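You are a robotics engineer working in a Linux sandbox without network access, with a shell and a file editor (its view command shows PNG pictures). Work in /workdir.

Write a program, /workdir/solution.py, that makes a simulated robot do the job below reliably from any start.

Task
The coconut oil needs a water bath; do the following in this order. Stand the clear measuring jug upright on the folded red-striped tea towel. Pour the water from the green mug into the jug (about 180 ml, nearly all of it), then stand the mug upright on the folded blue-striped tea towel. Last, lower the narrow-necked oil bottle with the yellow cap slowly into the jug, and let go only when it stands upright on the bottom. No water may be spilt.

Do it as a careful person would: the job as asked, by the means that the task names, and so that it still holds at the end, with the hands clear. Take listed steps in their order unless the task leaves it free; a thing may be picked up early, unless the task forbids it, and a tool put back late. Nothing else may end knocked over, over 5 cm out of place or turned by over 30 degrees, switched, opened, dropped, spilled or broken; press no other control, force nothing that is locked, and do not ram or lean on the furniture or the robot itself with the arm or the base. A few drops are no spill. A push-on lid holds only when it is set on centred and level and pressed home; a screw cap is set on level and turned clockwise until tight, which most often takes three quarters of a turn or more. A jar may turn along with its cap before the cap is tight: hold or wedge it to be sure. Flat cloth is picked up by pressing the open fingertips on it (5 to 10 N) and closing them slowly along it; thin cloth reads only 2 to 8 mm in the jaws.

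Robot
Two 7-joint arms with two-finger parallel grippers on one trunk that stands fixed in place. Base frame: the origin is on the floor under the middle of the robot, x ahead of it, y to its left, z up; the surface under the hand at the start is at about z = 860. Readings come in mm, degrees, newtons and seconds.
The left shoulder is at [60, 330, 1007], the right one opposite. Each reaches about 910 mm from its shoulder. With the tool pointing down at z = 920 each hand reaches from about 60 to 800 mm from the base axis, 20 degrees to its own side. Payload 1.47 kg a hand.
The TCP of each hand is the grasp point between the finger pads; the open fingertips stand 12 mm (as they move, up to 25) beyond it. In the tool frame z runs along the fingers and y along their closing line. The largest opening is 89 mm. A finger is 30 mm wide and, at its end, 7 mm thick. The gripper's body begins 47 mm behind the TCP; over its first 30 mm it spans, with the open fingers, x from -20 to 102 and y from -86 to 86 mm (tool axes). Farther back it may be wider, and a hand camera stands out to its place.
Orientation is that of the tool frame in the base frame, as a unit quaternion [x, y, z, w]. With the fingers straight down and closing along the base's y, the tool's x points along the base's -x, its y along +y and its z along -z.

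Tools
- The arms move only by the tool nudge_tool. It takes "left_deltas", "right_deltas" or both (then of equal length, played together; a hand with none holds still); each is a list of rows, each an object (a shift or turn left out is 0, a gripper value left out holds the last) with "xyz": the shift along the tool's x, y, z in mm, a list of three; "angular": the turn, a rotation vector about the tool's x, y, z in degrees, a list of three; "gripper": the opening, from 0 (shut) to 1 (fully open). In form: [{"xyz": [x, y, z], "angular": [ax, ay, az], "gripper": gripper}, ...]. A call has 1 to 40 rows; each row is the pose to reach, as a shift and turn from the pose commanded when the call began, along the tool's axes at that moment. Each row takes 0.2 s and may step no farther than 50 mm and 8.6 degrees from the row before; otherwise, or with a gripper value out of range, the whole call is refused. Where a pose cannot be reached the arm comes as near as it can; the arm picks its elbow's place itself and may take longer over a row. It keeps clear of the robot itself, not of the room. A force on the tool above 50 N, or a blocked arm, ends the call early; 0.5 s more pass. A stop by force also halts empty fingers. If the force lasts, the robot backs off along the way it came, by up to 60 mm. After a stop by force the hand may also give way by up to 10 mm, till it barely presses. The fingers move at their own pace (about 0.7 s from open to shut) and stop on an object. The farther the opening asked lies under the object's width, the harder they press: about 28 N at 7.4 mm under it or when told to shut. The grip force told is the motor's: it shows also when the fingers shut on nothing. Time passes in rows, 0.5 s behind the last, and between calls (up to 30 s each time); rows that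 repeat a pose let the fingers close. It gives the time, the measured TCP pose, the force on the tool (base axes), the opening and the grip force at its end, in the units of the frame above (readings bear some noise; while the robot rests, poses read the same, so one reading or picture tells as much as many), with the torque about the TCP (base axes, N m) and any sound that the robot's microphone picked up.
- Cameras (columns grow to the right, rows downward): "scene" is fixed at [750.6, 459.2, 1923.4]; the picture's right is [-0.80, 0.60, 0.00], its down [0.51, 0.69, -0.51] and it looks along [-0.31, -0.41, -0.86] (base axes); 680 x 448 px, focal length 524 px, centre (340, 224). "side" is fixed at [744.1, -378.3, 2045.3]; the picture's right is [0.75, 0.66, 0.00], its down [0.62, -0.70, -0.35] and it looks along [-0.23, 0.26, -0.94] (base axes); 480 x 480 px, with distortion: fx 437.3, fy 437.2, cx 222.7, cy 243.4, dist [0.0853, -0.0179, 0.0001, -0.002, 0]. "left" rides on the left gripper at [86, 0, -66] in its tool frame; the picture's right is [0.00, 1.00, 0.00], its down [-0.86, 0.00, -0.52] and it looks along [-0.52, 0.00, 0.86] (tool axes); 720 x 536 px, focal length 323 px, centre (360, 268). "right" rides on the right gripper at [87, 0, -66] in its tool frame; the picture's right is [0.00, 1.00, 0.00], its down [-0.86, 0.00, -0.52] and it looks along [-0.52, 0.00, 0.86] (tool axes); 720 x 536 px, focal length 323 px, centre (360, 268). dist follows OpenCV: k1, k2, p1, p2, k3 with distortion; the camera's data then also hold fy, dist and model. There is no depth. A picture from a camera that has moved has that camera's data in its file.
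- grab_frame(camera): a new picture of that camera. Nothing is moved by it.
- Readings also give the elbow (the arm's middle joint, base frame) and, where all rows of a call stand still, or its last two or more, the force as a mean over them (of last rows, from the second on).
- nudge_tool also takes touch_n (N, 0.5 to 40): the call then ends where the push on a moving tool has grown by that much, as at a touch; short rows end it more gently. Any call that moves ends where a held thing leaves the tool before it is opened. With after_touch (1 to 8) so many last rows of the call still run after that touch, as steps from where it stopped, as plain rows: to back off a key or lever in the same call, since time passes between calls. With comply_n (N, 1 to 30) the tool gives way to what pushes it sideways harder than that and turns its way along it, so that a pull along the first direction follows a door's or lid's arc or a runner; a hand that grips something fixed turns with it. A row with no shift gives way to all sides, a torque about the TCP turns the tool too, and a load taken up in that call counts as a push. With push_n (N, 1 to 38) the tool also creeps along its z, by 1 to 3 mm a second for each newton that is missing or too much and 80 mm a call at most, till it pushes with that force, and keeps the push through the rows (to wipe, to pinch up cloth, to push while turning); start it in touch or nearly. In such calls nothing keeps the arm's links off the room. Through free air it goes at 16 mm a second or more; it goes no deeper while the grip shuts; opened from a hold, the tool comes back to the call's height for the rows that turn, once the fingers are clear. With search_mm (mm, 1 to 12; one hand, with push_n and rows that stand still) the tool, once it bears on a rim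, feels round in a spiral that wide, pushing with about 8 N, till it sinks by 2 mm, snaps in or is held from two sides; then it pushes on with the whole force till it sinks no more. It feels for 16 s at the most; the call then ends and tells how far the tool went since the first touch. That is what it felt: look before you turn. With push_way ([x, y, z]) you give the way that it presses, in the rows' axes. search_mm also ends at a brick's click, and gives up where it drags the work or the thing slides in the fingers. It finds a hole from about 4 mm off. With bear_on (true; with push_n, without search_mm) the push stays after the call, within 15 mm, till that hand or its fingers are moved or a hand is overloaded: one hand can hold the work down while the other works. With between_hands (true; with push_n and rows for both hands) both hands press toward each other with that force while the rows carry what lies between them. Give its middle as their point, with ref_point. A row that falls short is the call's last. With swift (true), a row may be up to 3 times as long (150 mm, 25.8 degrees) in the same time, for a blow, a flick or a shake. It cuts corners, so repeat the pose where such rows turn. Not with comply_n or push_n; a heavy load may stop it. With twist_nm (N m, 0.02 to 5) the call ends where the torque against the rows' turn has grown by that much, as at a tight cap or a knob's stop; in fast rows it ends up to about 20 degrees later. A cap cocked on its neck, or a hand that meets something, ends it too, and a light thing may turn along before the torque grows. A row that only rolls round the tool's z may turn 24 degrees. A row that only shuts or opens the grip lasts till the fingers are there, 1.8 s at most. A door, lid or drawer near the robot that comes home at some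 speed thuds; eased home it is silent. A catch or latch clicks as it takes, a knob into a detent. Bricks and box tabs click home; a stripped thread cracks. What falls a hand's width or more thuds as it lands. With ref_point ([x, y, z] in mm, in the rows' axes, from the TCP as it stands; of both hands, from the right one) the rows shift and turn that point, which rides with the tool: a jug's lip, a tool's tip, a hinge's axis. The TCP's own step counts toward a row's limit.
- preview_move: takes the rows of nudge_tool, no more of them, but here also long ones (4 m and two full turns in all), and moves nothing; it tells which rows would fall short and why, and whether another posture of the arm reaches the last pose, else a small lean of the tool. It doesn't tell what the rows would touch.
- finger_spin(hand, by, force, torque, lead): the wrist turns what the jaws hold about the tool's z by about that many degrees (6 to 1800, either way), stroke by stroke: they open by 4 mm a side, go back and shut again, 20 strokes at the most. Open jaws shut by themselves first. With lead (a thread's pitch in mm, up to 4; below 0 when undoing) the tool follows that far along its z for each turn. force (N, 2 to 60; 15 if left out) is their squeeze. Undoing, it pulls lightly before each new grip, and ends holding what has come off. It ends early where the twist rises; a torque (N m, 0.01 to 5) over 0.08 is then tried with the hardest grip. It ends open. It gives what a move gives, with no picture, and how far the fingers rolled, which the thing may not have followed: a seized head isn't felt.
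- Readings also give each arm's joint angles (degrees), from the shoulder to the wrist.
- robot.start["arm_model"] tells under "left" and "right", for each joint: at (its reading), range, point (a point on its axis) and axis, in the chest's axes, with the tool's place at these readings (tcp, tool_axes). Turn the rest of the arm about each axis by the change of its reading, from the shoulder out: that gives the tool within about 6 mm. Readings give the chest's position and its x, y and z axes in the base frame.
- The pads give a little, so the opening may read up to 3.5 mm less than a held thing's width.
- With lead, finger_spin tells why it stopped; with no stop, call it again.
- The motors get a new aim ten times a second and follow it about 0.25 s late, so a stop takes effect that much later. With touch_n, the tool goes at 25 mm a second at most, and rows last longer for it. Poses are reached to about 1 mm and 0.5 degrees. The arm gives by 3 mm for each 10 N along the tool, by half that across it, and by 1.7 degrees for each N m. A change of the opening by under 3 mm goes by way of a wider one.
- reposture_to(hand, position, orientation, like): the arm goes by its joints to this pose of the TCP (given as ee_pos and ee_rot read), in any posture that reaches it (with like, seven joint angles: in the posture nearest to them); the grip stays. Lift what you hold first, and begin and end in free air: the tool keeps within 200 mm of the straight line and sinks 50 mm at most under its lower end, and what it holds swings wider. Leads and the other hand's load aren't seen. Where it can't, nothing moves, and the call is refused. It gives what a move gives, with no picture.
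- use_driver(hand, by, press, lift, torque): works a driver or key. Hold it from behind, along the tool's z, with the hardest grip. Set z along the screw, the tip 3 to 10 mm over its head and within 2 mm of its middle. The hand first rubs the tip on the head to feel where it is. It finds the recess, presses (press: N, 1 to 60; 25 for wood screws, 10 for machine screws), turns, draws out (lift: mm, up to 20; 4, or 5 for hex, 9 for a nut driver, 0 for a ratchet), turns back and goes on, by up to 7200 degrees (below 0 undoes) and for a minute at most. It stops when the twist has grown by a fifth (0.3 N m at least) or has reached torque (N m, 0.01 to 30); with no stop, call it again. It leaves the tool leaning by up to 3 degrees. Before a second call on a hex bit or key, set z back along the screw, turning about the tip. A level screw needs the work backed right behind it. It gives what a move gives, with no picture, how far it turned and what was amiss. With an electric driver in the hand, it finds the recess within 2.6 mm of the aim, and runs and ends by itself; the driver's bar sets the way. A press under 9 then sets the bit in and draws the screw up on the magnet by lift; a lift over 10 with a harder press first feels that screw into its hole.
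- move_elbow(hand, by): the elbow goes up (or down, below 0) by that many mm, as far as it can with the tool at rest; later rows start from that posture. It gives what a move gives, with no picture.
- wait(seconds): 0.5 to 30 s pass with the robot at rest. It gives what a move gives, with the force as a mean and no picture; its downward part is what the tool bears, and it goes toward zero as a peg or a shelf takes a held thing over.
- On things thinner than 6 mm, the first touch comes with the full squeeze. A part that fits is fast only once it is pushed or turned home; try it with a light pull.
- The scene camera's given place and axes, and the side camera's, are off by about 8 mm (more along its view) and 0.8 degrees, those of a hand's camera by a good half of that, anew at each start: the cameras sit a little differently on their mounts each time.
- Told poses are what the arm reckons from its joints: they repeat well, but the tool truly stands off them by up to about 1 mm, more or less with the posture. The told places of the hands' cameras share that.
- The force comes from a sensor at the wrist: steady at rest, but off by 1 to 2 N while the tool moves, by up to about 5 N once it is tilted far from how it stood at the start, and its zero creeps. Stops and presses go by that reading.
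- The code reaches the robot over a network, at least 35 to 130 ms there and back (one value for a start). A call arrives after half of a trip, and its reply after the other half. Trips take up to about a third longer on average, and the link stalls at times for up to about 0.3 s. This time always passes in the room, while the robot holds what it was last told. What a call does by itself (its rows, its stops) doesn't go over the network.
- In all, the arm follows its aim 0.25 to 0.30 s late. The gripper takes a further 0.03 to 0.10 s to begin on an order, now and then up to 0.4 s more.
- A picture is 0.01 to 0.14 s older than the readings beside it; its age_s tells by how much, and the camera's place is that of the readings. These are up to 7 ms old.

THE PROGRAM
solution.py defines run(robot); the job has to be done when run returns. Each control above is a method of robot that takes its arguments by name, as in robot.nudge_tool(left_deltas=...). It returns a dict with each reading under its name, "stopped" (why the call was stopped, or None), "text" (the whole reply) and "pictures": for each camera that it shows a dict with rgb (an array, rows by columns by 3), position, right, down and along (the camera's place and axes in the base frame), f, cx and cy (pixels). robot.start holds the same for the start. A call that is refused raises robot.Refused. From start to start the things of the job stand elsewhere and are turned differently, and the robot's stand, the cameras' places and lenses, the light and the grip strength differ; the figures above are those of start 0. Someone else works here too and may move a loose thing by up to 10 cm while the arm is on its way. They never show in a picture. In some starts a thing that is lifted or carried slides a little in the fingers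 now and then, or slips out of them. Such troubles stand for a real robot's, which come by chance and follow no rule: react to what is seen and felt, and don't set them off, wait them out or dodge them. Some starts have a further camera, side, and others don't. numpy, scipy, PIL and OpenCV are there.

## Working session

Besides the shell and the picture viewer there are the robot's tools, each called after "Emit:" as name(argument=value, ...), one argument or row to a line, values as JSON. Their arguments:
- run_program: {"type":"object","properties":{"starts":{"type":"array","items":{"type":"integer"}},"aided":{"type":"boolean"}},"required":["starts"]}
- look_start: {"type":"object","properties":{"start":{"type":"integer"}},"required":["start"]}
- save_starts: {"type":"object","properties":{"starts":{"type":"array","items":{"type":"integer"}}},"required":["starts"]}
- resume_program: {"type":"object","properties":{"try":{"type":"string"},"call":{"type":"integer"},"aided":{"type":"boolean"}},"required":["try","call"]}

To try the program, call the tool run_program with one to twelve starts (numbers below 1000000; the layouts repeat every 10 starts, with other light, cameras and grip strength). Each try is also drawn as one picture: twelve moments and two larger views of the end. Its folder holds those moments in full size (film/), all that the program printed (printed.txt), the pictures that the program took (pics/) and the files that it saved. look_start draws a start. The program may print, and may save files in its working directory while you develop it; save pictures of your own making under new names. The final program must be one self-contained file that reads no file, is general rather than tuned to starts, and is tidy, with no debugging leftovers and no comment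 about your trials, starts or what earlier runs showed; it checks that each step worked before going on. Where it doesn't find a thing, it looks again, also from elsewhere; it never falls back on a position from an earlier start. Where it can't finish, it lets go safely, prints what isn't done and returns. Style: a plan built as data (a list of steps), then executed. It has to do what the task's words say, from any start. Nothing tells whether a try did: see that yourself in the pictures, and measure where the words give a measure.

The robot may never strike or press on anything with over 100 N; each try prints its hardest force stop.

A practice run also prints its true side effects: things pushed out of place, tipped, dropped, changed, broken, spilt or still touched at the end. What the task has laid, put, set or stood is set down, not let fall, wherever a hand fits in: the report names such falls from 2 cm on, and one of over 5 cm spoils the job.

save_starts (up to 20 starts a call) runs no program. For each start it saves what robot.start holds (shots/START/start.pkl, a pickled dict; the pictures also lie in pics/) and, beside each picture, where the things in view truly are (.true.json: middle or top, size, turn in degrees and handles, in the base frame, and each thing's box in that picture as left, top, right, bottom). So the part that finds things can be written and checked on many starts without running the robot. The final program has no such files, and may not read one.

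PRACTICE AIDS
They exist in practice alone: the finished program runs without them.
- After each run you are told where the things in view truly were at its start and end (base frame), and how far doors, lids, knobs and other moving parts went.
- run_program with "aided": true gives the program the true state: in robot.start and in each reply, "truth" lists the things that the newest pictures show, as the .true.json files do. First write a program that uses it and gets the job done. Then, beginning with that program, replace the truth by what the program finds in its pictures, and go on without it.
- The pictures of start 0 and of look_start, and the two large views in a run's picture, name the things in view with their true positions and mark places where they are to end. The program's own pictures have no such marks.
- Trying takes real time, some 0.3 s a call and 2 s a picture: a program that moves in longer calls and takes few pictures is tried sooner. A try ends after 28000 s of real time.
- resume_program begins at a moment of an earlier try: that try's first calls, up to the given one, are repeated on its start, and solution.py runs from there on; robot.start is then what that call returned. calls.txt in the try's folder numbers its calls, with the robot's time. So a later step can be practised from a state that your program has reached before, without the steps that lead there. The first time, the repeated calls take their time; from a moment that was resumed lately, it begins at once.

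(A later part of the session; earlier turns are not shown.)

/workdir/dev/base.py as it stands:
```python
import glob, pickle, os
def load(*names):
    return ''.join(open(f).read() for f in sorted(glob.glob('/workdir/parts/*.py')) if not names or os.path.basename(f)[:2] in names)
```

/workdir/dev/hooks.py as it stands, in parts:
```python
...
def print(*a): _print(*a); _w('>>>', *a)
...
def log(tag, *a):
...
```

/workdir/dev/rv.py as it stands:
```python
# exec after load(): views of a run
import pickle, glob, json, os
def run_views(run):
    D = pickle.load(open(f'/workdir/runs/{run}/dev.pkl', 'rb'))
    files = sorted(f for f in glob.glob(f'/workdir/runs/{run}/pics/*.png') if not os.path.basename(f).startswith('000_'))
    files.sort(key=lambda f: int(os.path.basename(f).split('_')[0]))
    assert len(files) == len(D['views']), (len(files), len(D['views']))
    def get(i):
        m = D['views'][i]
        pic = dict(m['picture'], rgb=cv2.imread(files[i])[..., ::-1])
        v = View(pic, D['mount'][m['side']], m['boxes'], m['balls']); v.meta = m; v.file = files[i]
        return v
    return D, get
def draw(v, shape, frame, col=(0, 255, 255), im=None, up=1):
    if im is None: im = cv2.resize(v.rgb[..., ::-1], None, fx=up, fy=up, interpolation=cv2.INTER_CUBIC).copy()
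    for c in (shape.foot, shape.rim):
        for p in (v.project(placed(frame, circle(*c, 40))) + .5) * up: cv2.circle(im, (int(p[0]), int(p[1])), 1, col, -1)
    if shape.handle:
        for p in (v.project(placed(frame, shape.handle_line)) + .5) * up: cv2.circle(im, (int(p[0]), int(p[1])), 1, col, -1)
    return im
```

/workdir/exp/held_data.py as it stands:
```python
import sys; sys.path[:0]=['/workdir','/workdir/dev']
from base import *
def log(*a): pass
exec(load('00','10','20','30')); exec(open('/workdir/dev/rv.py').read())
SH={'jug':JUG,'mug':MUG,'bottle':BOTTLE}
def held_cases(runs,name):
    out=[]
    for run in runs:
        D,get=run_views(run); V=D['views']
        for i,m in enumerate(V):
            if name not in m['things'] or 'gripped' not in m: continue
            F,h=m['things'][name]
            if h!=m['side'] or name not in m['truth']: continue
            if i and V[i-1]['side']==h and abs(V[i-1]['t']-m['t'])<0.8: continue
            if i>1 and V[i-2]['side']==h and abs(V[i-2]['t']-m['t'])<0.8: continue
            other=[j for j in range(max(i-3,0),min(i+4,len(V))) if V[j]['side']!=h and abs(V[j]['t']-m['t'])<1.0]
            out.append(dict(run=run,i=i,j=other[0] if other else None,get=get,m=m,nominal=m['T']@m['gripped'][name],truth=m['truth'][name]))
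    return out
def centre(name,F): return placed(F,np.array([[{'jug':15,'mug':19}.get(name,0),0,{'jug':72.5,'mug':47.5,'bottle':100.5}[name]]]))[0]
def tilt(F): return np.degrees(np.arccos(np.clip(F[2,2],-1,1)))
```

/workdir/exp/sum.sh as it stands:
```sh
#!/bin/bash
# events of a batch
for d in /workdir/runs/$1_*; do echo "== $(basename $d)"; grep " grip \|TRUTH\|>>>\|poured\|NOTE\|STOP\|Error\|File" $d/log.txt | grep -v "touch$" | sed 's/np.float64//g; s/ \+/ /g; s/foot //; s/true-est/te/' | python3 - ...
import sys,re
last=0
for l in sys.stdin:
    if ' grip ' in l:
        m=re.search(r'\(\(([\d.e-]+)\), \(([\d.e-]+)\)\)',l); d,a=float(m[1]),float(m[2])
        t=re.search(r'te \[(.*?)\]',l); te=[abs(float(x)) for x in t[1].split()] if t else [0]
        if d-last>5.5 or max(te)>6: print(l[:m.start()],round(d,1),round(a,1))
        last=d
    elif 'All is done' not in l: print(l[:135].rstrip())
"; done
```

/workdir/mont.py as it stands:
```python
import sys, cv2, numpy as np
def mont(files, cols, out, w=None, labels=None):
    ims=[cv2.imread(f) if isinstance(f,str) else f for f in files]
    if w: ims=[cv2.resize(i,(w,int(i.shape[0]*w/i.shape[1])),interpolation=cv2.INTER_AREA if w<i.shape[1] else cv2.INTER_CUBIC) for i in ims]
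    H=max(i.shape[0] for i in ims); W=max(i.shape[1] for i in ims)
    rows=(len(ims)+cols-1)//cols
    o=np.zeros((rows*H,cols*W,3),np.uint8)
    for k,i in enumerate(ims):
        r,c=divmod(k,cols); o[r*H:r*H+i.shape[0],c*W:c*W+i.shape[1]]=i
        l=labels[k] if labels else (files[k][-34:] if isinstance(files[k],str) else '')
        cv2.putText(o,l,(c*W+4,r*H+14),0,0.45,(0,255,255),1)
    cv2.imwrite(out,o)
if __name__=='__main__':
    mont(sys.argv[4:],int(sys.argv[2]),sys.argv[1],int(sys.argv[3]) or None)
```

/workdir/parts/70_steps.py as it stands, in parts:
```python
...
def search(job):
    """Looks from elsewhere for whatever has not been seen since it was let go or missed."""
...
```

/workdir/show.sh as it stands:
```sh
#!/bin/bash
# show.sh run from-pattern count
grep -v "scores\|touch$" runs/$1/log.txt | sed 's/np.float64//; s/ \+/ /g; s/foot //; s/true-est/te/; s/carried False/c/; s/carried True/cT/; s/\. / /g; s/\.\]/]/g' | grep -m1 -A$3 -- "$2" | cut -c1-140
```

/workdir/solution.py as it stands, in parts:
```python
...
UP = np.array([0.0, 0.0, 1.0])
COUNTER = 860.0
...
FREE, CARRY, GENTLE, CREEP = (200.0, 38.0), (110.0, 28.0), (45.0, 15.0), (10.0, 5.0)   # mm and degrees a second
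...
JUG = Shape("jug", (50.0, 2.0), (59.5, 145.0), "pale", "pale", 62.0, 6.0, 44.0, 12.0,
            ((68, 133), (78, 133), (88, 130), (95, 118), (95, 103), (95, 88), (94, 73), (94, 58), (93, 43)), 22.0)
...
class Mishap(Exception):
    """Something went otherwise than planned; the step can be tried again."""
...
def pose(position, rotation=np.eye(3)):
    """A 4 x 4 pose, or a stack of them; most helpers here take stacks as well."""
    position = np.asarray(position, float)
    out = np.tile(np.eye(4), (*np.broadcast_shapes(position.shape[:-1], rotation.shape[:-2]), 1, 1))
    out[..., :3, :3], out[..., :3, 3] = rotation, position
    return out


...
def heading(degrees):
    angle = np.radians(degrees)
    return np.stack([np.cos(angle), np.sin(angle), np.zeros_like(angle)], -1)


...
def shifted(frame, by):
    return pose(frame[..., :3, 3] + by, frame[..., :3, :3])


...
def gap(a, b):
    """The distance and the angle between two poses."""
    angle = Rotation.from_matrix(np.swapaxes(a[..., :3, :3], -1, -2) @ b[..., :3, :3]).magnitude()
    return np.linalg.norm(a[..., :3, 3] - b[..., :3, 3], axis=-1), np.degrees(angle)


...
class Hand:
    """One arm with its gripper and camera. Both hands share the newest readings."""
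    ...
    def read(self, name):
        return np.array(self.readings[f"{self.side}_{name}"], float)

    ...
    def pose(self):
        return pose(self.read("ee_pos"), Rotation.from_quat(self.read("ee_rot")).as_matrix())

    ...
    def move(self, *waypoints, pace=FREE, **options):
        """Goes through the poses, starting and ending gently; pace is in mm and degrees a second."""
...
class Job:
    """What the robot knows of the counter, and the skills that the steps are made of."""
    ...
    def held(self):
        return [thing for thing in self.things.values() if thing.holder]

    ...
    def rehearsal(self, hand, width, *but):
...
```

```bash
cd /workdir && cat > dev/faults.py <<'E'

# ---- fault injection (dev only)
import os as _os
def _ticket():
    for n in range(1000):
        try: _os.mkdir(f'/workdir/exp/tickets/{n}'); return n
        except FileExistsError: pass
_VARS = eval(open('/workdir/exp/variants.txt').read())
_V = dict(_VARS[_ticket() % len(_VARS)]); print('VARIANT', _V)
_S = dict(picking=None, frozen=False)
_pick, _open, _glance, _ltowel, _down, _carry = Job.pick, Hand.open_to, Job.glance, Job.locate_towel, Job.set_down, Job.plan_carry
def _free_spot(job, near, dist):
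    spots = np.array([near[:3, 3] * (1, 1, 0) + COUNTER * UP + dist * heading(float(a)) for a in range(0, 360, 15)])
    room = job.rehearsal(job.hands[0], 0.0, JUG).room(np.column_stack([spots + 30 * UP, np.zeros(len(spots))]))
    return spots[np.argmax(np.where(spots[:, 0] > 370, room, -1))]
def pick(job, thing, target, routes_for):
    _S['picking'] = thing.shape.name
    _pick(job, thing, target, routes_for)
    if _V.get('offtowel') == thing.shape.name:
        _V.pop('offtowel'); _S['true'] = job.towels['red']
        job.towels['red'] = pose(_free_spot(job, job.towels['red'], 175.0)); _S['frozen'] = True
        Job.level_at = lambda job, f, g=Job.level_at: COUNTER if gap(f, job.towels['red'])[0] < 60 and job.towels['red'][2, 3] < 865 else COUNTER + 17 if gap(f, _S['true'])[0] < 60 else g(job, f)
        raise Mishap('INJECTED jug off towel')
def open_to(hand, width):
    key = 'slide_' + str(_S['picking'])
    if width == 0.0 and _V.get(key):
        d = _V[key].pop(0); print('INJECT', key, d); hand.move(shifted(hand.pose, d * UP), pace=GENTLE)
    return _open(hand, width)
def glance(job, views):
    keep = dict(job.towels); _glance(job, views)
    if _S['frozen']: job.towels = keep
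    for c, name in (('red', 'jug'), ('blue', 'mug')):
        if _V.get('towel_' + c) and any(t.shape.name == name and abs(t.holder.outward - 1) < 1 + 9 * (name == 'jug') for t in job.held()):
            job.towels[c] = shifted(job.towels[c], np.array(_V.pop('towel_' + c), float)); print('INJECT towel', c)
    if _V.get('giveup') and any(t.shape.name == _V['giveup'] for t in job.held()): raise Mishap('INJECTED for ever')
def locate_towel(job, colour, views):
    return False if _S['frozen'] else _ltowel(job, colour, views)
def set_down(job, thing, goal, **k):
    _down(job, thing, goal, **k)
    if _S['frozen'] and thing.shape is JUG: _S['frozen'] = False; job.towels['red'] = _S['true']; print('INJECT towel back')
Job.pick, Hand.open_to, Job.glance, Job.locate_towel, Job.set_down = pick, open_to, glance, locate_towel, set_down
E
cat > exp/variants.txt <<'E'
[dict(slide_jug=[25], slide_bottle=[14]), dict(slide_jug=[60], slide_bottle=[45]), dict(offtowel='bottle'), dict(offtowel='mug'),
 dict(towel_red=(20,85,0), towel_blue=(-60,-70,0)), dict(towel_red=(30,-45,0), towel_blue=(20,35,0), slide_mug=[10,0,55]), dict(giveup='mug'), dict(giveup='bottle', slide_jug=[9]),
 dict(slide_jug=[36], slide_bottle=[8], slide_mug=[11, 11]), dict(offtowel='bottle', slide_mug=[60])]
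E
rm -rf exp/tickets; mkdir exp/tickets; cat parts/*.py dev/hooks.py dev/faults.py > solution.py; python3 -c "import ast;ast.parse(open('solution.py').read())"
```

```text
(no output)
```

Emit:
run_program(
  starts=[30,31,32,33,34,35,36,37,38,39],
  aided=true,
)

```text
start 30: the program ran to its end; ended at 546 s after 328 calls; force stops 0; side effects: none; picture: runs/019_start30/film.png
truly, at the start (base frame, mm): measuring jug middle [462.0, 93.0, 932.0], turned 162.0 degrees; folded tea towel middle [390.0, -186.0, 868.0], turned -29.0 degrees; mug middle [536.0, -550.0, 907.0], turned -74.0 degrees; folded tea towel middle [513.0, 342.0, 868.0], turned 121.0 degrees; oil bottle middle [730.0, -147.0, 960.0], turned -86.0 degrees; jug top [476.0, 89.0, 864.0], turned 162.0 degrees; oil bottle cap middle [730.0, -147.0, 1055.0], turned -86.0 degrees; tea cup middle [737.0, -262.0, 1068.0], turned -176.0 degrees
truly, at the end (base frame, mm): measuring jug middle [377.0, -182.0, 949.0], turned 162.0 degrees; folded tea towel middle [390.0, -186.0, 868.0], turned -29.0 degrees; mug middle [528.0, 323.0, 924.0], turned -56.0 degrees; folded tea towel middle [513.0, 342.0, 868.0], turned 121.0 degrees; oil bottle middle [394.0, -188.0, 981.0], turned -86.0 degrees; jug top [390.0, -186.0, 881.0], turned 162.0 degrees; oil bottle cap middle [394.0, -188.0, 1076.0], turned -86.0 degrees
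truly, parts that move: beater turns from 0 (shut) to 360 (open) degrees: -0 at the start, -0 to -0 on the way, -0 at the end; grinder speed dial turns from 0 (shut) to 120 (open) degrees: 0 at the start, 0 to 0 on the way, 0 at the end; drive coupler turns from 0 (shut) to 360 (open) degrees: 0 at the start, 0 to 0 on the way, 0 at the end
VARIANT {'towel_red': (30, -45, 0), 'towel_blue': (20, 35, 0), 'slide_mug': [10, 0, 55]}
INJECT towel red
stand the jug on the red towel: there is no way to the red towel
INJECT slide_mug 10
INJECT slide_mug 0
INJECT towel blue
stand the mug on the blue towel: the mug slipped out of the fingers
INJECT slide_mug 55
stand the mug on the blue towel: the fingers did not shut on the mug
All is done.
real 1902 cpu 31 MB 390

start 31: the program ran to its end; ended at 599 s after 388 calls; force stops 0; side effects: none; picture: runs/019_start31/film.png
truly, at the start (base frame, mm): measuring jug middle [591.0, 88.0, 932.0], turned -91.0 degrees; folded tea towel middle [460.0, -182.0, 868.0], turned 94.0 degrees; mug middle [408.0, -505.0, 907.0], turned 140.0 degrees; folded tea towel middle [549.0, 308.0, 868.0], turned 151.0 degrees; oil bottle middle [659.0, -60.0, 960.0], turned -13.0 degrees; jug top [591.0, 103.0, 864.0], turned -91.0 degrees; oil bottle cap middle [659.0, -60.0, 1055.0], turned -13.0 degrees
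truly, at the end (base frame, mm): measuring jug middle [460.0, -198.0, 949.0], turned -90.0 degrees; folded tea towel middle [460.0, -182.0, 868.0], turned 94.0 degrees; mug middle [535.0, 300.0, 924.0], turned -144.0 degrees; folded tea towel middle [550.0, 308.0, 868.0], turned 151.0 degrees; oil bottle middle [460.0, -184.0, 981.0], turned -13.0 degrees; jug top [460.0, -184.0, 881.0], turned -90.0 degrees; oil bottle cap middle [460.0, -184.0, 1076.0], turned -13.0 degrees
truly, parts that move: beater turns from 0 (shut) to 360 (open) degrees: -0 at the start, -0 to -0 on the way, -0 at the end
VARIANT {'offtowel': 'bottle', 'slide_mug': [60]}
INJECT slide_mug 60
pour the mug's water into the jug: the fingers did not shut on the mug
stand the mug on the blue towel: the mug has been moved
lower the bottle into the jug: INJECTED jug off towel
INJECT towel back
All is done.
real 2012 cpu 36 MB 385

start 32: the program ran to its end; ended at 470 s after 283 calls; force stops 0; side effects: none; picture: runs/019_start32/film.png
truly, at the start (base frame, mm): measuring jug middle [429.0, 136.0, 932.0], turned 88.0 degrees; folded tea towel middle [425.0, -177.0, 868.0], turned 179.0 degrees; mug middle [439.0, -470.0, 907.0], turned 109.0 degrees; folded tea towel middle [498.0, 428.0, 868.0], turned -39.0 degrees; oil bottle middle [730.0, -97.0, 960.0], turned -86.0 degrees; jug top [428.0, 121.0, 864.0], turned 88.0 degrees
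truly, at the end (base frame, mm): measuring jug middle [425.0, -162.0, 949.0], turned 88.0 degrees; folded tea towel middle [425.0, -178.0, 868.0], turned 179.0 degrees; mug middle [515.0, 417.0, 924.0], turned -38.0 degrees; folded tea towel middle [497.0, 429.0, 868.0], turned -39.0 degrees; oil bottle middle [427.0, -177.0, 981.0], turned -115.0 degrees; jug top [424.0, -177.0, 881.0], turned 88.0 degrees; oil bottle cap middle [427.0, -177.0, 1076.0], turned -115.0 degrees
truly, parts that move: beater turns from 0 (shut) to 360 (open) degrees: -0 at the start, -0 to -0 on the way, -0 at the end; grinder speed dial turns from 0 (shut) to 120 (open) degrees: 0 at the start, 0 to 0 on the way, 0 at the end
VARIANT {'slide_jug': [60], 'slide_bottle': [45]}
INJECT slide_jug 60
stand the jug on the red towel: the fingers did not shut on the jug
stand the mug on the blue towel: the mug has been moved
INJECT slide_bottle 45
lower the bottle into the jug: the fingers did not shut on the bottle
All is done.
real 1800 cpu 29 MB 382

start 33: the program ran to its end; ended at 524 s after 325 calls; force stops 0; side effects: none; picture: runs/019_start33/film.png
truly, at the start (base frame, mm): measuring jug middle [456.0, 135.0, 932.0], turned 166.0 degrees; folded tea towel middle [445.0, -191.0, 868.0], turned -20.0 degrees; mug middle [399.0, -518.0, 907.0], turned -115.0 degrees; folded tea towel middle [493.0, 360.0, 868.0], turned -13.0 degrees; oil bottle middle [730.0, -97.0, 960.0], turned -86.0 degrees; jug top [470.0, 132.0, 864.0], turned 166.0 degrees; oil bottle cap middle [730.0, -97.0, 1055.0], turned -86.0 degrees; tea cup middle [737.0, -212.0, 1068.0], turned -176.0 degrees; small dip bowl middle [625.0, -136.0, 879.0], turned -84.0 degrees
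truly, at the end (base frame, mm): measuring jug middle [431.0, -189.0, 949.0], turned 167.0 degrees; folded tea towel middle [445.0, -192.0, 868.0], turned -20.0 degrees; mug middle [508.0, 346.0, 924.0], turned -60.0 degrees; folded tea towel middle [493.0, 360.0, 868.0], turned -13.0 degrees; oil bottle middle [444.0, -192.0, 981.0], turned -86.0 degrees; jug top [445.0, -192.0, 881.0], turned 167.0 degrees; oil bottle cap middle [444.0, -192.0, 1076.0], turned -86.0 degrees
truly, parts that move: beater turns from 0 (shut) to 360 (open) degrees: -0 at the start, -0 to -0 on the way, -0 at the end; grinder speed dial turns from 0 (shut) to 120 (open) degrees: 0 at the start, 0 to 0 on the way, 0 at the end
VARIANT {'slide_jug': [36], 'slide_bottle': [8], 'slide_mug': [11, 11]}
INJECT slide_jug 36
stand the jug on the red towel: the jug slid in the fingers
INJECT slide_mug 11
INJECT slide_mug 11
INJECT slide_bottle 8
lower the bottle into the jug: the bottle slid in the fingers
All is done.
real 1811 cpu 29 MB 385

start 34: the program ran to its end; ended at 623 s after 394 calls; force stops 0; side effects: none; picture: runs/019_start34/film.png
truly, at the start (base frame, mm): measuring jug middle [455.0, 134.0, 932.0], turned -166.0 degrees; folded tea towel middle [381.0, -67.0, 868.0], turned 77.0 degrees; mug middle [369.0, -459.0, 907.0], turned -133.0 degrees; folded tea towel middle [480.0, 357.0, 868.0], turned 144.0 degrees; oil bottle middle [564.0, -25.0, 960.0], turned -40.0 degrees; jug top [469.0, 138.0, 864.0], turned -166.0 degrees; oil bottle cap middle [564.0, -25.0, 1055.0], turned -40.0 degrees; tea cup middle [737.0, -212.0, 1068.0], turned -176.0 degrees; small dip bowl middle [625.0, -136.0, 879.0], turned -84.0 degrees
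truly, at the end (base frame, mm): measuring jug middle [368.0, -70.0, 949.0], turned -162.0 degrees; folded tea towel middle [381.0, -68.0, 868.0], turned 78.0 degrees; mug middle [496.0, 351.0, 924.0], turned -41.0 degrees; folded tea towel middle [480.0, 357.0, 868.0], turned 144.0 degrees; oil bottle middle [382.0, -68.0, 981.0], turned -40.0 degrees; jug top [382.0, -66.0, 881.0], turned -162.0 degrees; oil bottle cap middle [382.0, -68.0, 1076.0], turned -40.0 degrees
truly, parts that move: beater turns from 0 (shut) to 360 (open) degrees: -0 at the start, -0 to -0 on the way, -0 at the end; grinder speed dial turns from 0 (shut) to 120 (open) degrees: 0 at the start, 0 to 0 on the way, 0 at the end
VARIANT {'slide_jug': [25], 'slide_bottle': [14]}
INJECT slide_jug 25
stand the jug on the red towel: the jug slid in the fingers
stand the jug on the red towel: the jug has been moved
pour the mug's water into the jug: the mug slipped out of the fingers
INJECT slide_bottle 14
lower the bottle into the jug: the bottle slid in the fingers
All is done.
real 2224 cpu 38 MB 385

start 35: the program ran to its end; ended at 676 s after 427 calls; force stops 0; side effects: none; picture: runs/019_start35/film.png
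truly, at the start (base frame, mm): measuring jug middle [385.0, 155.0, 932.0], turned 119.0 degrees; folded tea towel middle [433.0, -137.0, 868.0], turned 93.0 degrees; mug middle [533.0, -583.0, 907.0], turned -47.0 degrees; folded tea towel middle [439.0, 421.0, 868.0], turned 95.0 degrees; oil bottle middle [730.0, -97.0, 960.0], turned -86.0 degrees; jug top [392.0, 142.0, 864.0], turned 119.0 degrees
truly, at the end (base frame, mm): measuring jug middle [426.0, -121.0, 949.0], turned 113.0 degrees; folded tea towel middle [434.0, -138.0, 868.0], turned 92.0 degrees; mug middle [459.0, 417.0, 924.0], turned -19.0 degrees; folded tea towel middle [439.0, 421.0, 868.0], turned 95.0 degrees; oil bottle middle [427.0, -125.0, 981.0], turned -131.0 degrees; jug top [432.0, -135.0, 881.0], turned 113.0 degrees; oil bottle cap middle [427.0, -125.0, 1076.0], turned -131.0 degrees
truly, parts that move: grinder speed dial turns from 0 (shut) to 120 (open) degrees: 0 at the start, 0 to 0 on the way, 0 at the end; beater turns from 0 (shut) to 360 (open) degrees: -0 at the start, -0 to -0 on the way, -0 at the end; drive coupler turns from 0 (shut) to 360 (open) degrees: 0 at the start, 0 to 0 on the way, 0 at the end
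VARIANT {'offtowel': 'bottle'}
pour the mug's water into the jug: the mug slid in the fingers
lower the bottle into the jug: INJECTED jug off towel
INJECT towel back
All is done.
real 2553 cpu 39 MB 390

start 36: the program ran to its end; ended at 375 s after 232 calls; force stops 0; side effects: none; picture: runs/019_start36/film.png
truly, at the start (base frame, mm): measuring jug middle [483.0, 80.0, 932.0], turned 160.0 degrees; folded tea towel middle [429.0, -170.0, 868.0], turned 23.0 degrees; mug middle [388.0, -476.0, 907.0], turned 55.0 degrees; folded tea towel middle [499.0, 366.0, 868.0], turned -92.0 degrees; oil bottle middle [730.0, -97.0, 960.0], turned -86.0 degrees; jug top [497.0, 75.0, 864.0], turned 160.0 degrees; oil bottle cap middle [730.0, -97.0, 1055.0], turned -86.0 degrees; tea cup middle [737.0, -212.0, 1068.0], turned -176.0 degrees
truly, at the end (base frame, mm): measuring jug middle [416.0, -166.0, 949.0], turned 159.0 degrees; folded tea towel middle [430.0, -172.0, 868.0], turned 23.0 degrees; mug middle [516.0, 361.0, 924.0], turned -14.0 degrees; folded tea towel middle [499.0, 366.0, 868.0], turned -93.0 degrees; oil bottle middle [729.0, -98.0, 960.0], turned -86.0 degrees; jug top [430.0, -171.0, 881.0], turned 159.0 degrees; oil bottle cap middle [729.0, -98.0, 1055.0], turned -86.0 degrees; tea cup middle [737.0, -212.0, 1068.0], turned -176.0 degrees; tea cup middle [850.0, -202.0, 1071.0], turned -176.0 degrees; dinner plate middle [824.0, -292.0, 1195.0], turned -38.0 degrees; dinner plate middle [825.0, -313.0, 1195.0], turned -44.0 degrees; tea cup middle [748.0, -199.0, 968.0], turned -176.0 degrees; glass plate middle [826.0, -335.0, 1190.0], turned -51.0 degrees; steel plate middle [827.0, -351.0, 1191.0], turned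 -62.0 degrees; tea cup middle [860.0, -198.0, 969.0], turned -176.0 degrees; chilli packet middle [829.0, -118.0, 929.0], turned -96.0 degrees
truly, parts that move: beater turns from 0 (shut) to 360 (open) degrees: -0 at the start, -0 to -0 on the way, -0 at the end; grinder speed dial turns from 0 (shut) to 120 (open) degrees: 0 at the start, 0 to 0 on the way, 0 at the end
VARIANT {'giveup': 'bottle', 'slide_jug': [9]}
INJECT slide_jug 9
lower the bottle into the jug: INJECTED for ever
lower the bottle into the jug: INJECTED for ever
lower the bottle into the jug: INJECTED for ever
lower the bottle into the jug: INJECTED for ever
lower the bottle into the jug: INJECTED for ever
lower the bottle into the jug: INJECTED for ever
lower the bottle into the jug: INJECTED for ever
lower the bottle into the jug: INJECTED for ever
Not done: lower the bottle into the jug; take the hands clear and look it all over
real 1401 cpu 25 MB 385

start 37: the program ran to its end; ended at 196 s after 135 calls; force stops 0; side effects: none; picture: runs/019_start37/film.png
truly, at the start (base frame, mm): measuring jug middle [430.0, 103.0, 932.0], turned 127.0 degrees; folded tea towel middle [398.0, -182.0, 868.0], turned 45.0 degrees; mug middle [505.0, -500.0, 907.0], turned -104.0 degrees; folded tea towel middle [426.0, 333.0, 868.0], turned 175.0 degrees; oil bottle middle [730.0, -147.0, 960.0], turned -86.0 degrees; jug top [439.0, 91.0, 864.0], turned 127.0 degrees
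truly, at the end (base frame, mm): measuring jug middle [391.0, -170.0, 949.0], turned 127.0 degrees; folded tea towel middle [398.0, -185.0, 868.0], turned 45.0 degrees; mug middle [465.0, -474.0, 907.0], turned -104.0 degrees; folded tea towel middle [426.0, 333.0, 868.0], turned 175.0 degrees; oil bottle middle [730.0, -147.0, 960.0], turned -86.0 degrees; jug top [400.0, -181.0, 881.0], turned 127.0 degrees; glass mug middle [762.0, -478.0, 985.0], turned -98.0 degrees; tea cup middle [737.0, -262.0, 1068.0], turned -176.0 degrees; juice glass middle [758.0, -362.0, 977.0], turned -86.0 degrees; lunch plate middle [830.0, -431.0, 1176.0], turned -59.0 degrees; steel plate middle [827.0, -401.0, 1191.0], turned -62.0 degrees; glass plate middle [826.0, -385.0, 1190.0], turned -51.0 degrees; side plate middle [833.0, -460.0, 1149.0], turned 4.0 degrees; side plate middle [835.0, -485.0, 1148.0], turned 4.0 degrees; dinner plate middle [825.0, -363.0, 1195.0], turned -44.0 degrees; side plate middle [836.0, -506.0, 1153.0], turned -42.0 degrees
truly, parts that move: beater turns from 0 (shut) to 360 (open) degrees: -0 at the start, -0 to -0 on the way, -0 at the end
VARIANT {'giveup': 'mug'}
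pour the mug's water into the jug: INJECTED for ever
pour the mug's water into the jug: INJECTED for ever
pour the mug's water into the jug: INJECTED for ever
pour the mug's water into the jug: INJECTED for ever
pour the mug's water into the jug: INJECTED for ever
pour the mug's water into the jug: INJECTED for ever
pour the mug's water into the jug: INJECTED for ever
pour the mug's water into the jug: INJECTED for ever
Not done: pour the mug's water into the jug; stand the mug on the blue towel; lower the bottle into the jug; take the hands clear and look it all over
real 633 cpu 20 MB 391

start 38: the program ran to its end; ended at 551 s after 356 calls; force stops 0; side effects: none; picture: runs/019_start38/film.png
truly, at the start (base frame, mm): measuring jug middle [369.0, 124.0, 932.0], turned 104.0 degrees; folded tea towel middle [370.0, -127.0, 868.0], turned 33.0 degrees; mug middle [360.0, -503.0, 907.0], turned -144.0 degrees; folded tea towel middle [419.0, 373.0, 868.0], turned 128.0 degrees; oil bottle middle [730.0, -97.0, 960.0], turned -86.0 degrees; jug top [373.0, 110.0, 864.0], turned 104.0 degrees
truly, at the end (base frame, mm): measuring jug middle [364.0, -112.0, 949.0], turned 108.0 degrees; folded tea towel middle [371.0, -126.0, 868.0], turned 33.0 degrees; mug middle [437.0, 370.0, 924.0], turned -20.0 degrees; folded tea towel middle [419.0, 373.0, 868.0], turned 128.0 degrees; oil bottle middle [369.0, -125.0, 981.0], turned -86.0 degrees; jug top [368.0, -126.0, 881.0], turned 108.0 degrees; oil bottle cap middle [369.0, -125.0, 1076.0], turned -86.0 degrees
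truly, parts that move: grinder speed dial turns from 0 (shut) to 120 (open) degrees: 0 at the start, 0 to 0 on the way, 0 at the end
VARIANT {'offtowel': 'mug'}
pour the mug's water into the jug: INJECTED jug off towel
INJECT towel back
All is done.
real 2007 cpu 34 MB 391

start 39: the program ran to its end; ended at 410 s after 266 calls; force stops 0; side effects: none; picture: runs/019_start39/film.png
truly, at the start (base frame, mm): measuring jug middle [421.0, 171.0, 932.0], turned 99.0 degrees; folded tea towel middle [446.0, -94.0, 868.0], turned -156.0 degrees; mug middle [503.0, -416.0, 907.0], turned -22.0 degrees; folded tea towel middle [500.0, 401.0, 868.0], turned -136.0 degrees; oil bottle middle [602.0, 40.0, 960.0], turned 21.0 degrees; jug top [423.0, 157.0, 864.0], turned 99.0 degrees; oil bottle cap middle [602.0, 40.0, 1055.0], turned 21.0 degrees
truly, at the end (base frame, mm): measuring jug middle [443.0, -79.0, 949.0], turned 99.0 degrees; folded tea towel middle [447.0, -94.0, 868.0], turned -156.0 degrees; mug middle [509.0, 389.0, 924.0], turned -40.0 degrees; folded tea towel middle [500.0, 402.0, 868.0], turned -137.0 degrees; oil bottle middle [445.0, -96.0, 981.0], turned 21.0 degrees; jug top [445.0, -94.0, 881.0], turned 99.0 degrees; oil bottle cap middle [445.0, -96.0, 1076.0], turned 21.0 degrees
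truly, parts that move: beater turns from 0 (shut) to 360 (open) degrees: -0 at the start, -0 to -0 on the way, -0 at the end; grinder speed dial turns from 0 (shut) to 120 (open) degrees: 0 at the start, 0 to 0 on the way, 0 at the end
VARIANT {'towel_red': (20, 85, 0), 'towel_blue': (-60, -70, 0)}
INJECT towel red
stand the jug on the red towel: the red towel has been moved
stand the mug on the blue towel: the mug has been moved
INJECT towel blue
stand the mug on the blue towel: the blue towel has been moved
All is done.
real 1636 cpu 26 MB 385
```

```bash
cd /workdir && exp/sum.sh 019 | grep -v "INJECT\|real \|VARIANT" | cut -c1-125
```

```text
== 019_start30
>>> stand the jug on the red towel: there is no way to the red towel
[227s #140 v44] grip mug [ 532. -530. 897.] tilt 0 | te [-0. -1.6 -0.8] tilt 0 0.92  9.9 0.4
[260s #160 v53] poured [(171.2538226299694)] 101.41
 STOP #199 stopped in row 12 (left hand): the held thing left the tool; the commanded pose is now the measured one
>>> stand the mug on the blue towel: the mug slipped out of the fingers
>>> stand the mug on the blue towel: the fingers did not shut on the mug
== 019_start31
>>> pour the mug's water into the jug: the fingers did not shut on the mug
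[233s #140 v47] poured [(218.14475025484202)] 103.01
[263s #155 v51] grip mug [422. 36. 862.] tilt 0 | te [ 0.8 -0.3 -1.1] tilt 0 0.95  14.2 8.2
 TRUTH #170 mug [422.4 37.2 860. ] -> [446.4 -8.8 860. ] yaw -144.0 -> -144.0 tilt 0
>>> stand the mug on the blue towel: the mug has been moved
== 019_start32
>>> stand the jug on the red towel: the fingers did not shut on the jug
[241s #141 v47] poured [(209.98980632008158)] 102.59
 TRUTH #174 mug [421.4 105.2 860. ] -> [386. 171.7 860. ] yaw -40.0 -> -38.0 tilt 0
>>> stand the mug on the blue towel: the mug has been moved
 TRUTH #213 mug [503. 425.7 873. ] -> [500. 428.7 877. ] yaw -38.0 -> -38.0 tilt 0
>>> lower the bottle into the jug: the fingers did not shut on the bottle
== 019_start33
[107s #62 v21] grip jug [470. 130. 873.] tilt 0 | te [ 1.4 -0.7 -0.2] tilt 0 0.47  35.0 0.0
>>> stand the jug on the red towel: the jug slid in the fingers
[248s #153 v44] grip mug [ 407. -501. 897.] tilt 0 | te [ 0.4 0.7 -0.5] tilt 0 0.95  10.1 0.5
[283s #175 v54] poured [(198.77675840978597)] 106.82
[419s #257 v76] grip bottle [731. -98. 894.] tilt 0 | te [-0.3 0.1 4.1] tilt 0 0.75  11.9 0.0
>>> lower the bottle into the jug: the bottle slid in the fingers
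== 019_start34
[108s #62 v21] grip jug [470. 140. 882.] tilt 0 | te [ 0. -0.7 -0.2] tilt 0 0.49  25.0 0.0
>>> stand the jug on the red towel: the jug slid in the fingers
 TRUTH #105 jug [470.5 137.9 860. ] -> [409.5 84.9 860. ] yaw -165.0 -> -165.0 tilt 0
>>> stand the jug on the red towel: the jug has been moved
 STOP #169 stopped in row 14 (right hand): the held thing left the tool; the commanded pose is now the measured one
>>> pour the mug's water into the jug: the mug slipped out of the fingers
 TRUTH #171 mug [ 390.5 -333.1 860. ] -> [ 391. -322.2 860. ] yaw -110.0 -> -129.0 tilt 0
[357s #221 v68] poured [(192.6605504587156)] 105.30
[369s #226 v71] grip mug [ 375. 142. 1042.] tilt 1 | te [ 2.8 1.4 -0.1] tilt 1 0.87  7.7 6.2
[496s #308 v92] grip bottle [563. -25. 891.] tilt 0 | te [1.1 0.2 2.4] tilt 0 0.88  16.3 0.0
>>> lower the bottle into the jug: the bottle slid in the fingers
== 019_start35
[182s #115 v43] grip mug [ 522. -167. 1129.] tilt 108 | te [ 11.4 -2.9 -41.5] tilt 57 0.54  1.2 4.2
[193s #118 v43] poured [(121.30479102956173)] 108.12
[193s #119 v44] grip mug [ 485. -154. 1074.] tilt 2 | te [-30.6 12.8 -2.2] tilt 38 0.59  1.2 4.2
[200s #124 v47] grip mug [ 456. -297. 1059.] tilt 26 | te [-2.4 3.5 3.2] tilt 32 0.70  14.2 30.3
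 TRUTH #137 mug [ 459. -348.3 854. ] -> [ 454. -345.3 860. ] yaw 4.0 -> 4.0 tilt 0
>>> pour the mug's water into the jug: the mug slid in the fingers
[314s #191 v67] poured [(121.30479102956173), (120.2854230377166)] 108.12
[632s #402 v132] grip bottle [ 438. -143. 1045.] tilt 0 | te [-5.4 9.7 12. ] tilt 0 0.61  15.3 0.0
[656s #415 v133] grip bottle [ 433. -137. 867.] tilt 0 | te [-5.9 10.9 13.6] tilt 0 0.63  17.3 0.0
== 019_start36
[110s #62 v21] grip jug [497. 75. 897.] tilt 0 | te [0. 0. 1.2] tilt 0 0.60  10.0 0.0
[215s #124 v43] poured [(211.00917431192656)] 101.68
>>> Not done: lower the bottle into the jug; take the hands clear and look it all over
== 019_start37
>>> Not done: pour the mug's water into the jug; stand the mug on the blue towel; lower the bottle into the jug; take the han
== 019_start38
[374s #242 v80] grip mug [ 461. -161. 1072.] tilt 80 | te [-0.5 -0.5 -2.8] tilt 78 0.93  7.1 25.7
[387s #247 v81] poured [(240.57084607543322)] 106.24
== 019_start39
>>> stand the jug on the red towel: the red towel has been moved
[198s #129 v52] poured [(192.6605504587156)] 104.39
 TRUTH #162 mug [421.4 176.2 860. ] -> [370.4 95.2 860. ] yaw -40.0 -> -40.0 tilt 0
>>> stand the mug on the blue towel: the mug has been moved
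>>> stand the mug on the blue towel: the blue towel has been moved
```

```bash
cd /workdir && ./show.sh 019_start35 "grasp right mug" 95 | grep -v "handle\|towel \|spot " | cut -c1-125 | head -64; cat > exp/h13.py <<'E'
exec(open('/workdir/exp/held_data.py').read())
D,get=run_views('019_start35'); V=D['views']; ims=[]; lab=[]
for i in [40,42,43,44,45,64,65,66,131]:
    v=get(i); m=V[i]; name='bottle' if i>100 else 'mug'
    ims.append(draw(v,SH[name],m['things'][name][0])); lab.append(f"v{i} {m['side']} true tilt {m['truth'][name][2]}")
from mont import mont
mont(ims,3,'/workdir/viz/a.png',500,lab)
E
python3 exp/h13.py
```

```text
[139s #86 v31] grasp right mug 16 8.54 [ 520.8 -568.8 928.2] az 119 pitch 65 ((165.00000000000003), 140, 40.0) 
[158s #96 v33] closed 78.90 27.6 [-0.3 -0.1 0.3] [ 0 -0.1 -0 ] 
[161s #97 v33] c 78.90 mug [ 520 -569 907] tilt 0 | te [-0.5 -0.2 -0.2] tilt 0 
[161s #98 v34] grip mug [ 520 -568 907] tilt 1 | te [-0.7 0.1 0.1] tilt 0 0.95 ((0.6545253643763098), np.float64(0.9398415787
[161s #100 v36] carry 8.40 ((165.00000000000003), 160, 40.0) 907.00 
[167s #101 v36] c 78.90 mug [ 499 -313 1052] tilt 0 | te [-0.1 -0.2 -0.1] tilt 1 
[167s #102 v37] grip mug [ 498 -313 1051] tilt 0 | te [ 0.4 -0.4 0.1] tilt 1 0.94 ((0.2319258320944198), np.float64(1.3065013
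[170s #103 v37] c 78.90 mug [ 485 -153 1053] tilt 0 | te [ 0.1 -0.6 0.6] tilt 2 
[170s #106 v40] grip mug [ 485 -153 1053] tilt 1 | te [-0.4 -0.4 0.9] tilt 2 0.95 ((1.0815731318713853), np.float64(2.3712515
[172s #107 v40] c 78.90 mug [ 487 -154 1049] tilt 0 | te [ 0.1 -0.2 0.4] tilt 3 
[177s #109 v40] c 78.90 mug [ 525 -168 1062] tilt 30 | te [-0.8 0 -0.7] tilt 31 
[177s #110 v41] grip mug [ 524 -168 1061] tilt 28 | te [-0.6 -0 0.1] tilt 31 0.96 ((1.1904948259034072), np.float64(4.1755900
[178s #112 v42] c 78.90 mug [ 526 -168 1063] tilt 30 | te [-1.2 0.1 -0.6] tilt 32 
[181s #113 v42] c 78.90 mug [ 522 -167 1129] tilt 108 | te [ 11.5 -3 -41.5] tilt 57 
[182s #115 v43] grip mug [ 522 -167 1129] tilt 108 | te [ 11.4 -2.9 -41.5] tilt 57 0.54 ((1.1904948259034072), np.float64(4.1
[190s #117 v43] c 77.90 mug [ 486 -154 1074] tilt 2 | te [-30.7 12.7 -1.5] tilt 38 
[193s #118 v43] poured [(121.30479102956173)] 108.12 
[193s #119 v44] grip mug [ 485 -154 1074] tilt 2 | te [-30.6 12.8 -2.2] tilt 38 0.59 ((1.1904948259034072), np.float64(4.1755
[197s #120 v44] c 77.90 mug [ 498 -312 906] tilt 0 | te [-26.8 13.1 -3.8] tilt 33 
[197s #120 v44] STEP pour the mug's water into the jug 
[197s #122 v46] carry 9.73 ((165.00000000000003), 160, 40.0) 907.00 
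[200s #123 v46] c 77.90 mug [ 498 -312 1053] tilt 0 | te [-27.1 12.2 -4.1] tilt 32 
[200s #124 v47] grip mug [ 456 -297 1059] tilt 26 | te [-2.4 3.5 3.2] tilt 32 0.70 ((14.160502898846698), np.float64(30.30387
[200s #124 v47] carry -4.60 (10, 0) 1058.96 
[204s #125 v47] c 77.90 mug [ 461 -351 1058] tilt 0 | te [-3.3 4.5 2.2] tilt 7 
[204s #126 v48] grip mug [ 461 -350 1058] tilt 1 | te [-3 4.4 2.3] tilt 7 0.73 ((14.441194217012685), np.float64(30.535877864
[206s #127 v48] c 77.90 mug [ 463 -350 1059] tilt 0 | te [-3.5 3.9 1.8] tilt 6 
[215s #129 v48] c 77.90 mug [ 462 -350 870] tilt 0 | te [-3 3.7 2.3] tilt 6 
[220s #132 v48] cT 77.90 mug [ 462 -350 860] tilt 0 | te [-3.1 3.7 1.8] tilt 6 
[223s #134 v48] c 77.90 mug [ 462 -350 860] tilt 0 | te [-2.8 3.6 1.8] tilt 6 
[224s #136 v49] grip mug [ 463 -350 860] tilt 0 | te [-3.8 3.9 1.2] tilt 6 0.75 ((13.396766037815857), np.float64(30.31209646
[224s #136 v49] down 0.14 True 
 TRUTH #137 mug [ 459 -348.3 854 ] -> [ 454 -345.3 860 ] yaw 4.0 -> 4.0 tilt 0
>>> pour the mug's water into the jug: the mug slid in the fingers
[233s #141 v49] STEP look for what is missing 
[251s #153 v53] STEP pour the mug's water into the jug 
[261s #159 v55] grasp right mug 16 5.61 [ 454.8 -344.6 932.6] az -177 pitch 55 ((180.0), 160, 26.0) 
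[281s #169 v57] closed 77.20 28.0 [-0.2 0.3 0.4] [-0.1 -0.1 0 ] 
[284s #170 v57] c 77.20 mug [ 454 -345 906] tilt 0 | te [0.4 0.5 0.2] tilt 0 
[284s #171 v58] grip mug [ 454 -345 906] tilt 1 | te [ 0.9 0.6 -0.1] tilt 0 0.87 ((1.029574786116169), np.float64(1.039906676
[284s #173 v60] carry 5.23 ((180.0), 160, 26.0) 907.00 
[288s #174 v60] c 77.20 mug [ 459 -311 1053] tilt 0 | te [ 0.3 0.2 -0.1] tilt 1 
[288s #175 v61] grip mug [ 457 -310 1053] tilt 1 | te [ 1.3 -0.1 0.3] tilt 1 0.91 ((1.4670012567449204), np.float64(0.2135356
[291s #176 v61] c 77.20 mug [ 487 -154 1053] tilt 0 | te [ 1.6 0.2 -0.4] tilt 0 
[291s #179 v64] grip mug [ 487 -154 1053] tilt 0 | te [ 0.8 0.5 -0.3] tilt 0 0.91 ((0.5147251169289976), np.float64(0.4282513
[293s #180 v64] c 77.20 mug [ 485 -153 1049] tilt 0 | te [0.8 0 0.5] tilt 0 
[298s #182 v64] c 77.20 mug [ 526 -167 1062] tilt 30 | te [0.9 0.3 0.2] tilt 30 
[298s #183 v65] grip mug [ 527 -167 1063] tilt 30 | te [ 0.3 0.5 -0.3] tilt 30 0.95 ((0.16597574155037856), np.float64(0.1956
[300s #185 v66] c 77.20 mug [ 526 -168 1064] tilt 30 | te [-0.1 0.5 -0.2] tilt 30 
[302s #186 v66] c 77.20 mug [ 523 -168 1114] tilt 108 | te [ 2.2 0.2 -1.7] tilt 104 
[304s #188 v67] grip mug [ 525 -168 1107] tilt 101 | te [-0.4 1 0.1] tilt 104 0.94 ((0.579637339562581), np.float64(6.4992391
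[312s #190 v67] c 77.20 mug [ 479 -151 1075] tilt 6 | te [-0.1 1.1 0.8] tilt 3 
[314s #191 v67] poured [(121.30479102956173), np.float64(120.2854230377166)] 108.12 
```

View /workdir/viz/a.png

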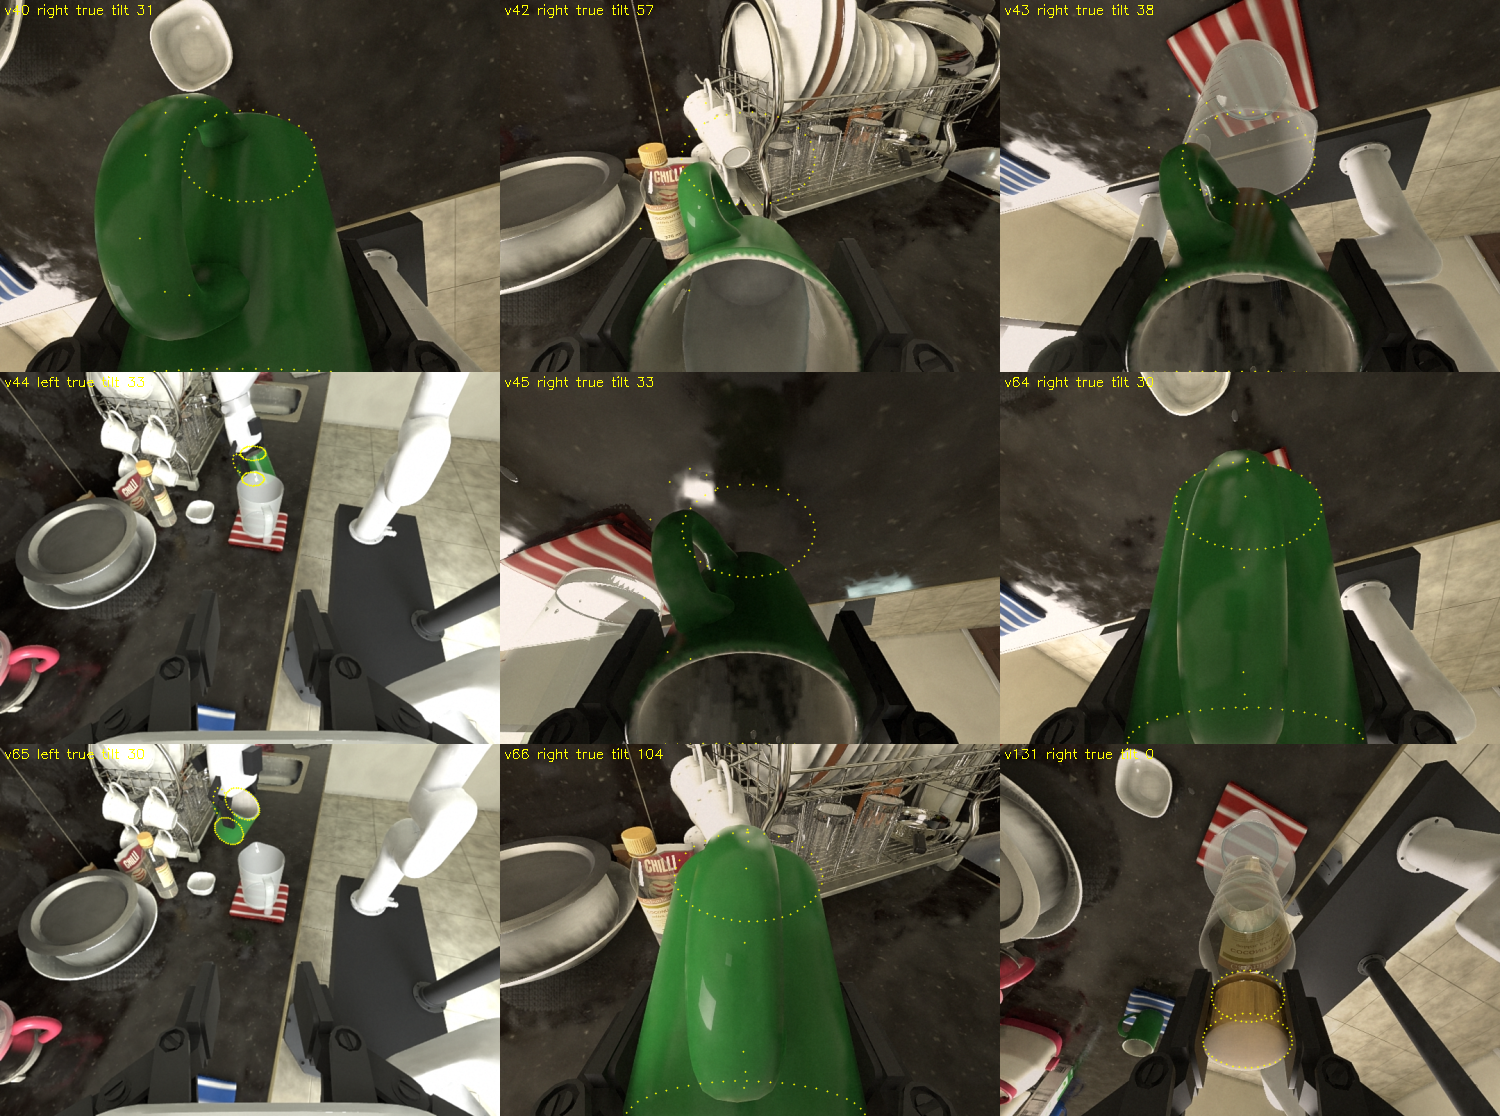

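```bash
cd /workdir && cat > exp/sw.py <<'E'
import glob,re,sys
rows=[]
for d in sorted(sum((glob.glob(f'/workdir/runs/{p}_*') for p in sys.argv[1:]),[])):
    L=open(d+'/log.txt').read().replace('np.float64','').split('\n'); g=None
    for i,l in enumerate(L):
        if 'handle mug' in l: yaw=float(re.search(r'yaw (\S+)',l)[1]); ye=float(l.split('yaw')[-1].split()[0])
        if 'grasp' in l and 'mug' in l: m=re.search(r'az (\S+) pitch (\S+)',l); g=((float(m[1])-yaw+180)%360-180,m[2])
        if ' closed ' in l: c=l.split('closed')[1].split()[:2]; ye_=ye if g else 0
        m=re.search(r'carried False (\S+) mug .* tilt 10[6-9] \|.* tilt (\d+)',l)
        if m and 'tilt 30' in L[i-1]: rows.append((g[1],round(g[0]),ye_,c[0],c[1],108-int(m[2]),d[-11:]))
for r in sorted(rows): print(*r)
E
python3 exp/sw.py 015 018 019; grep -n "STEP pour" runs/019_start35/log.txt runs/019_start38/log.txt | head; python3 - <<'E'
import json,glob
f=sorted(glob.glob('/workdir/shots/0/*true.json')+glob.glob('/workdir/shots/0/pics/*true.json'))[0]
for x in json.load(open(f)) if isinstance(json.load(open(f)),list) else json.load(open(f))['things']:
    if x['name']=='mug': print(x)
E
```

```text
55 -180 -1.0 77.20 28.0 4 019_start35
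55 -180 0.0 77.10 23.2 32 018_start28
55 -180 0.0 77.10 28.1 0 018_start10
55 -180 0.0 77.10 28.4 0 015_start10
55 -180 -0.0 77.20 28.1 7 018_start29
55 -180 0.0 77.30 22.7 30 019_start38
55 -180 0.0 77.50 28.3 5 019_start30
55 -180 1.0 77.20 21.2 5 019_start39
55 -180 1.0 77.20 28.1 4 018_start14
55 -180 1.0 77.20 28.4 3 015_start19
55 -179 -2.0 77.50 27.1 1 015_start18
55 -150 2.0 78.40 27.3 2 019_start34
55 -45 1.0 78.80 27.8 6 015_start11
55 -45 1.0 78.90 27.3 5 018_start21
55 -45 1.0 78.90 27.7 3 019_start31
55 149 2.0 77.50 28.3 4 018_start27
55 149 2.0 78.00 28.0 1 015_start17
55 179 -1.0 77.30 28.2 7 019_start36
55 179 0.0 77.20 27.6 0 015_start16
55 179 -0.0 77.20 27.6 4 018_start13
55 179 -0.0 77.20 28.1 1 018_start26
55 179 0.0 77.30 27.7 6 019_start32
55 179 0.0 77.30 28.2 3 018_start12
55 179 -0.0 77.60 28.5 21 019_start33
65 166 0.0 78.80 27.6 11 015_start15
65 166 0.0 78.80 27.7 20 018_start25
65 166 0.0 78.90 27.6 51 019_start35
runs/019_start35/log.txt:50:[124s #78 v29] STEP pour the mug's water into the jug 
runs/019_start35/log.txt:97:[197s #120 v44] STEP pour the mug's water into the jug 
runs/019_start35/log.txt:124:[251s #153 v53] STEP pour the mug's water into the jug 
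runs/019_start38/log.txt:50:[123s #78 v29] STEP pour the mug's water into the jug 
runs/019_start38/log.txt:158:[316s #207 v66] STEP pour the mug's water into the jug 
{'name': 'mug', 'centre': [536.0, -550.0, 907.0], 'size': [116.0, 78.0, 95.0], 'yaw': -74.0, 'tilt': 0, 'foot_top_z': [860.0, 955.0], 'handles': [[551.0, -602.0, 915.0]]}
```

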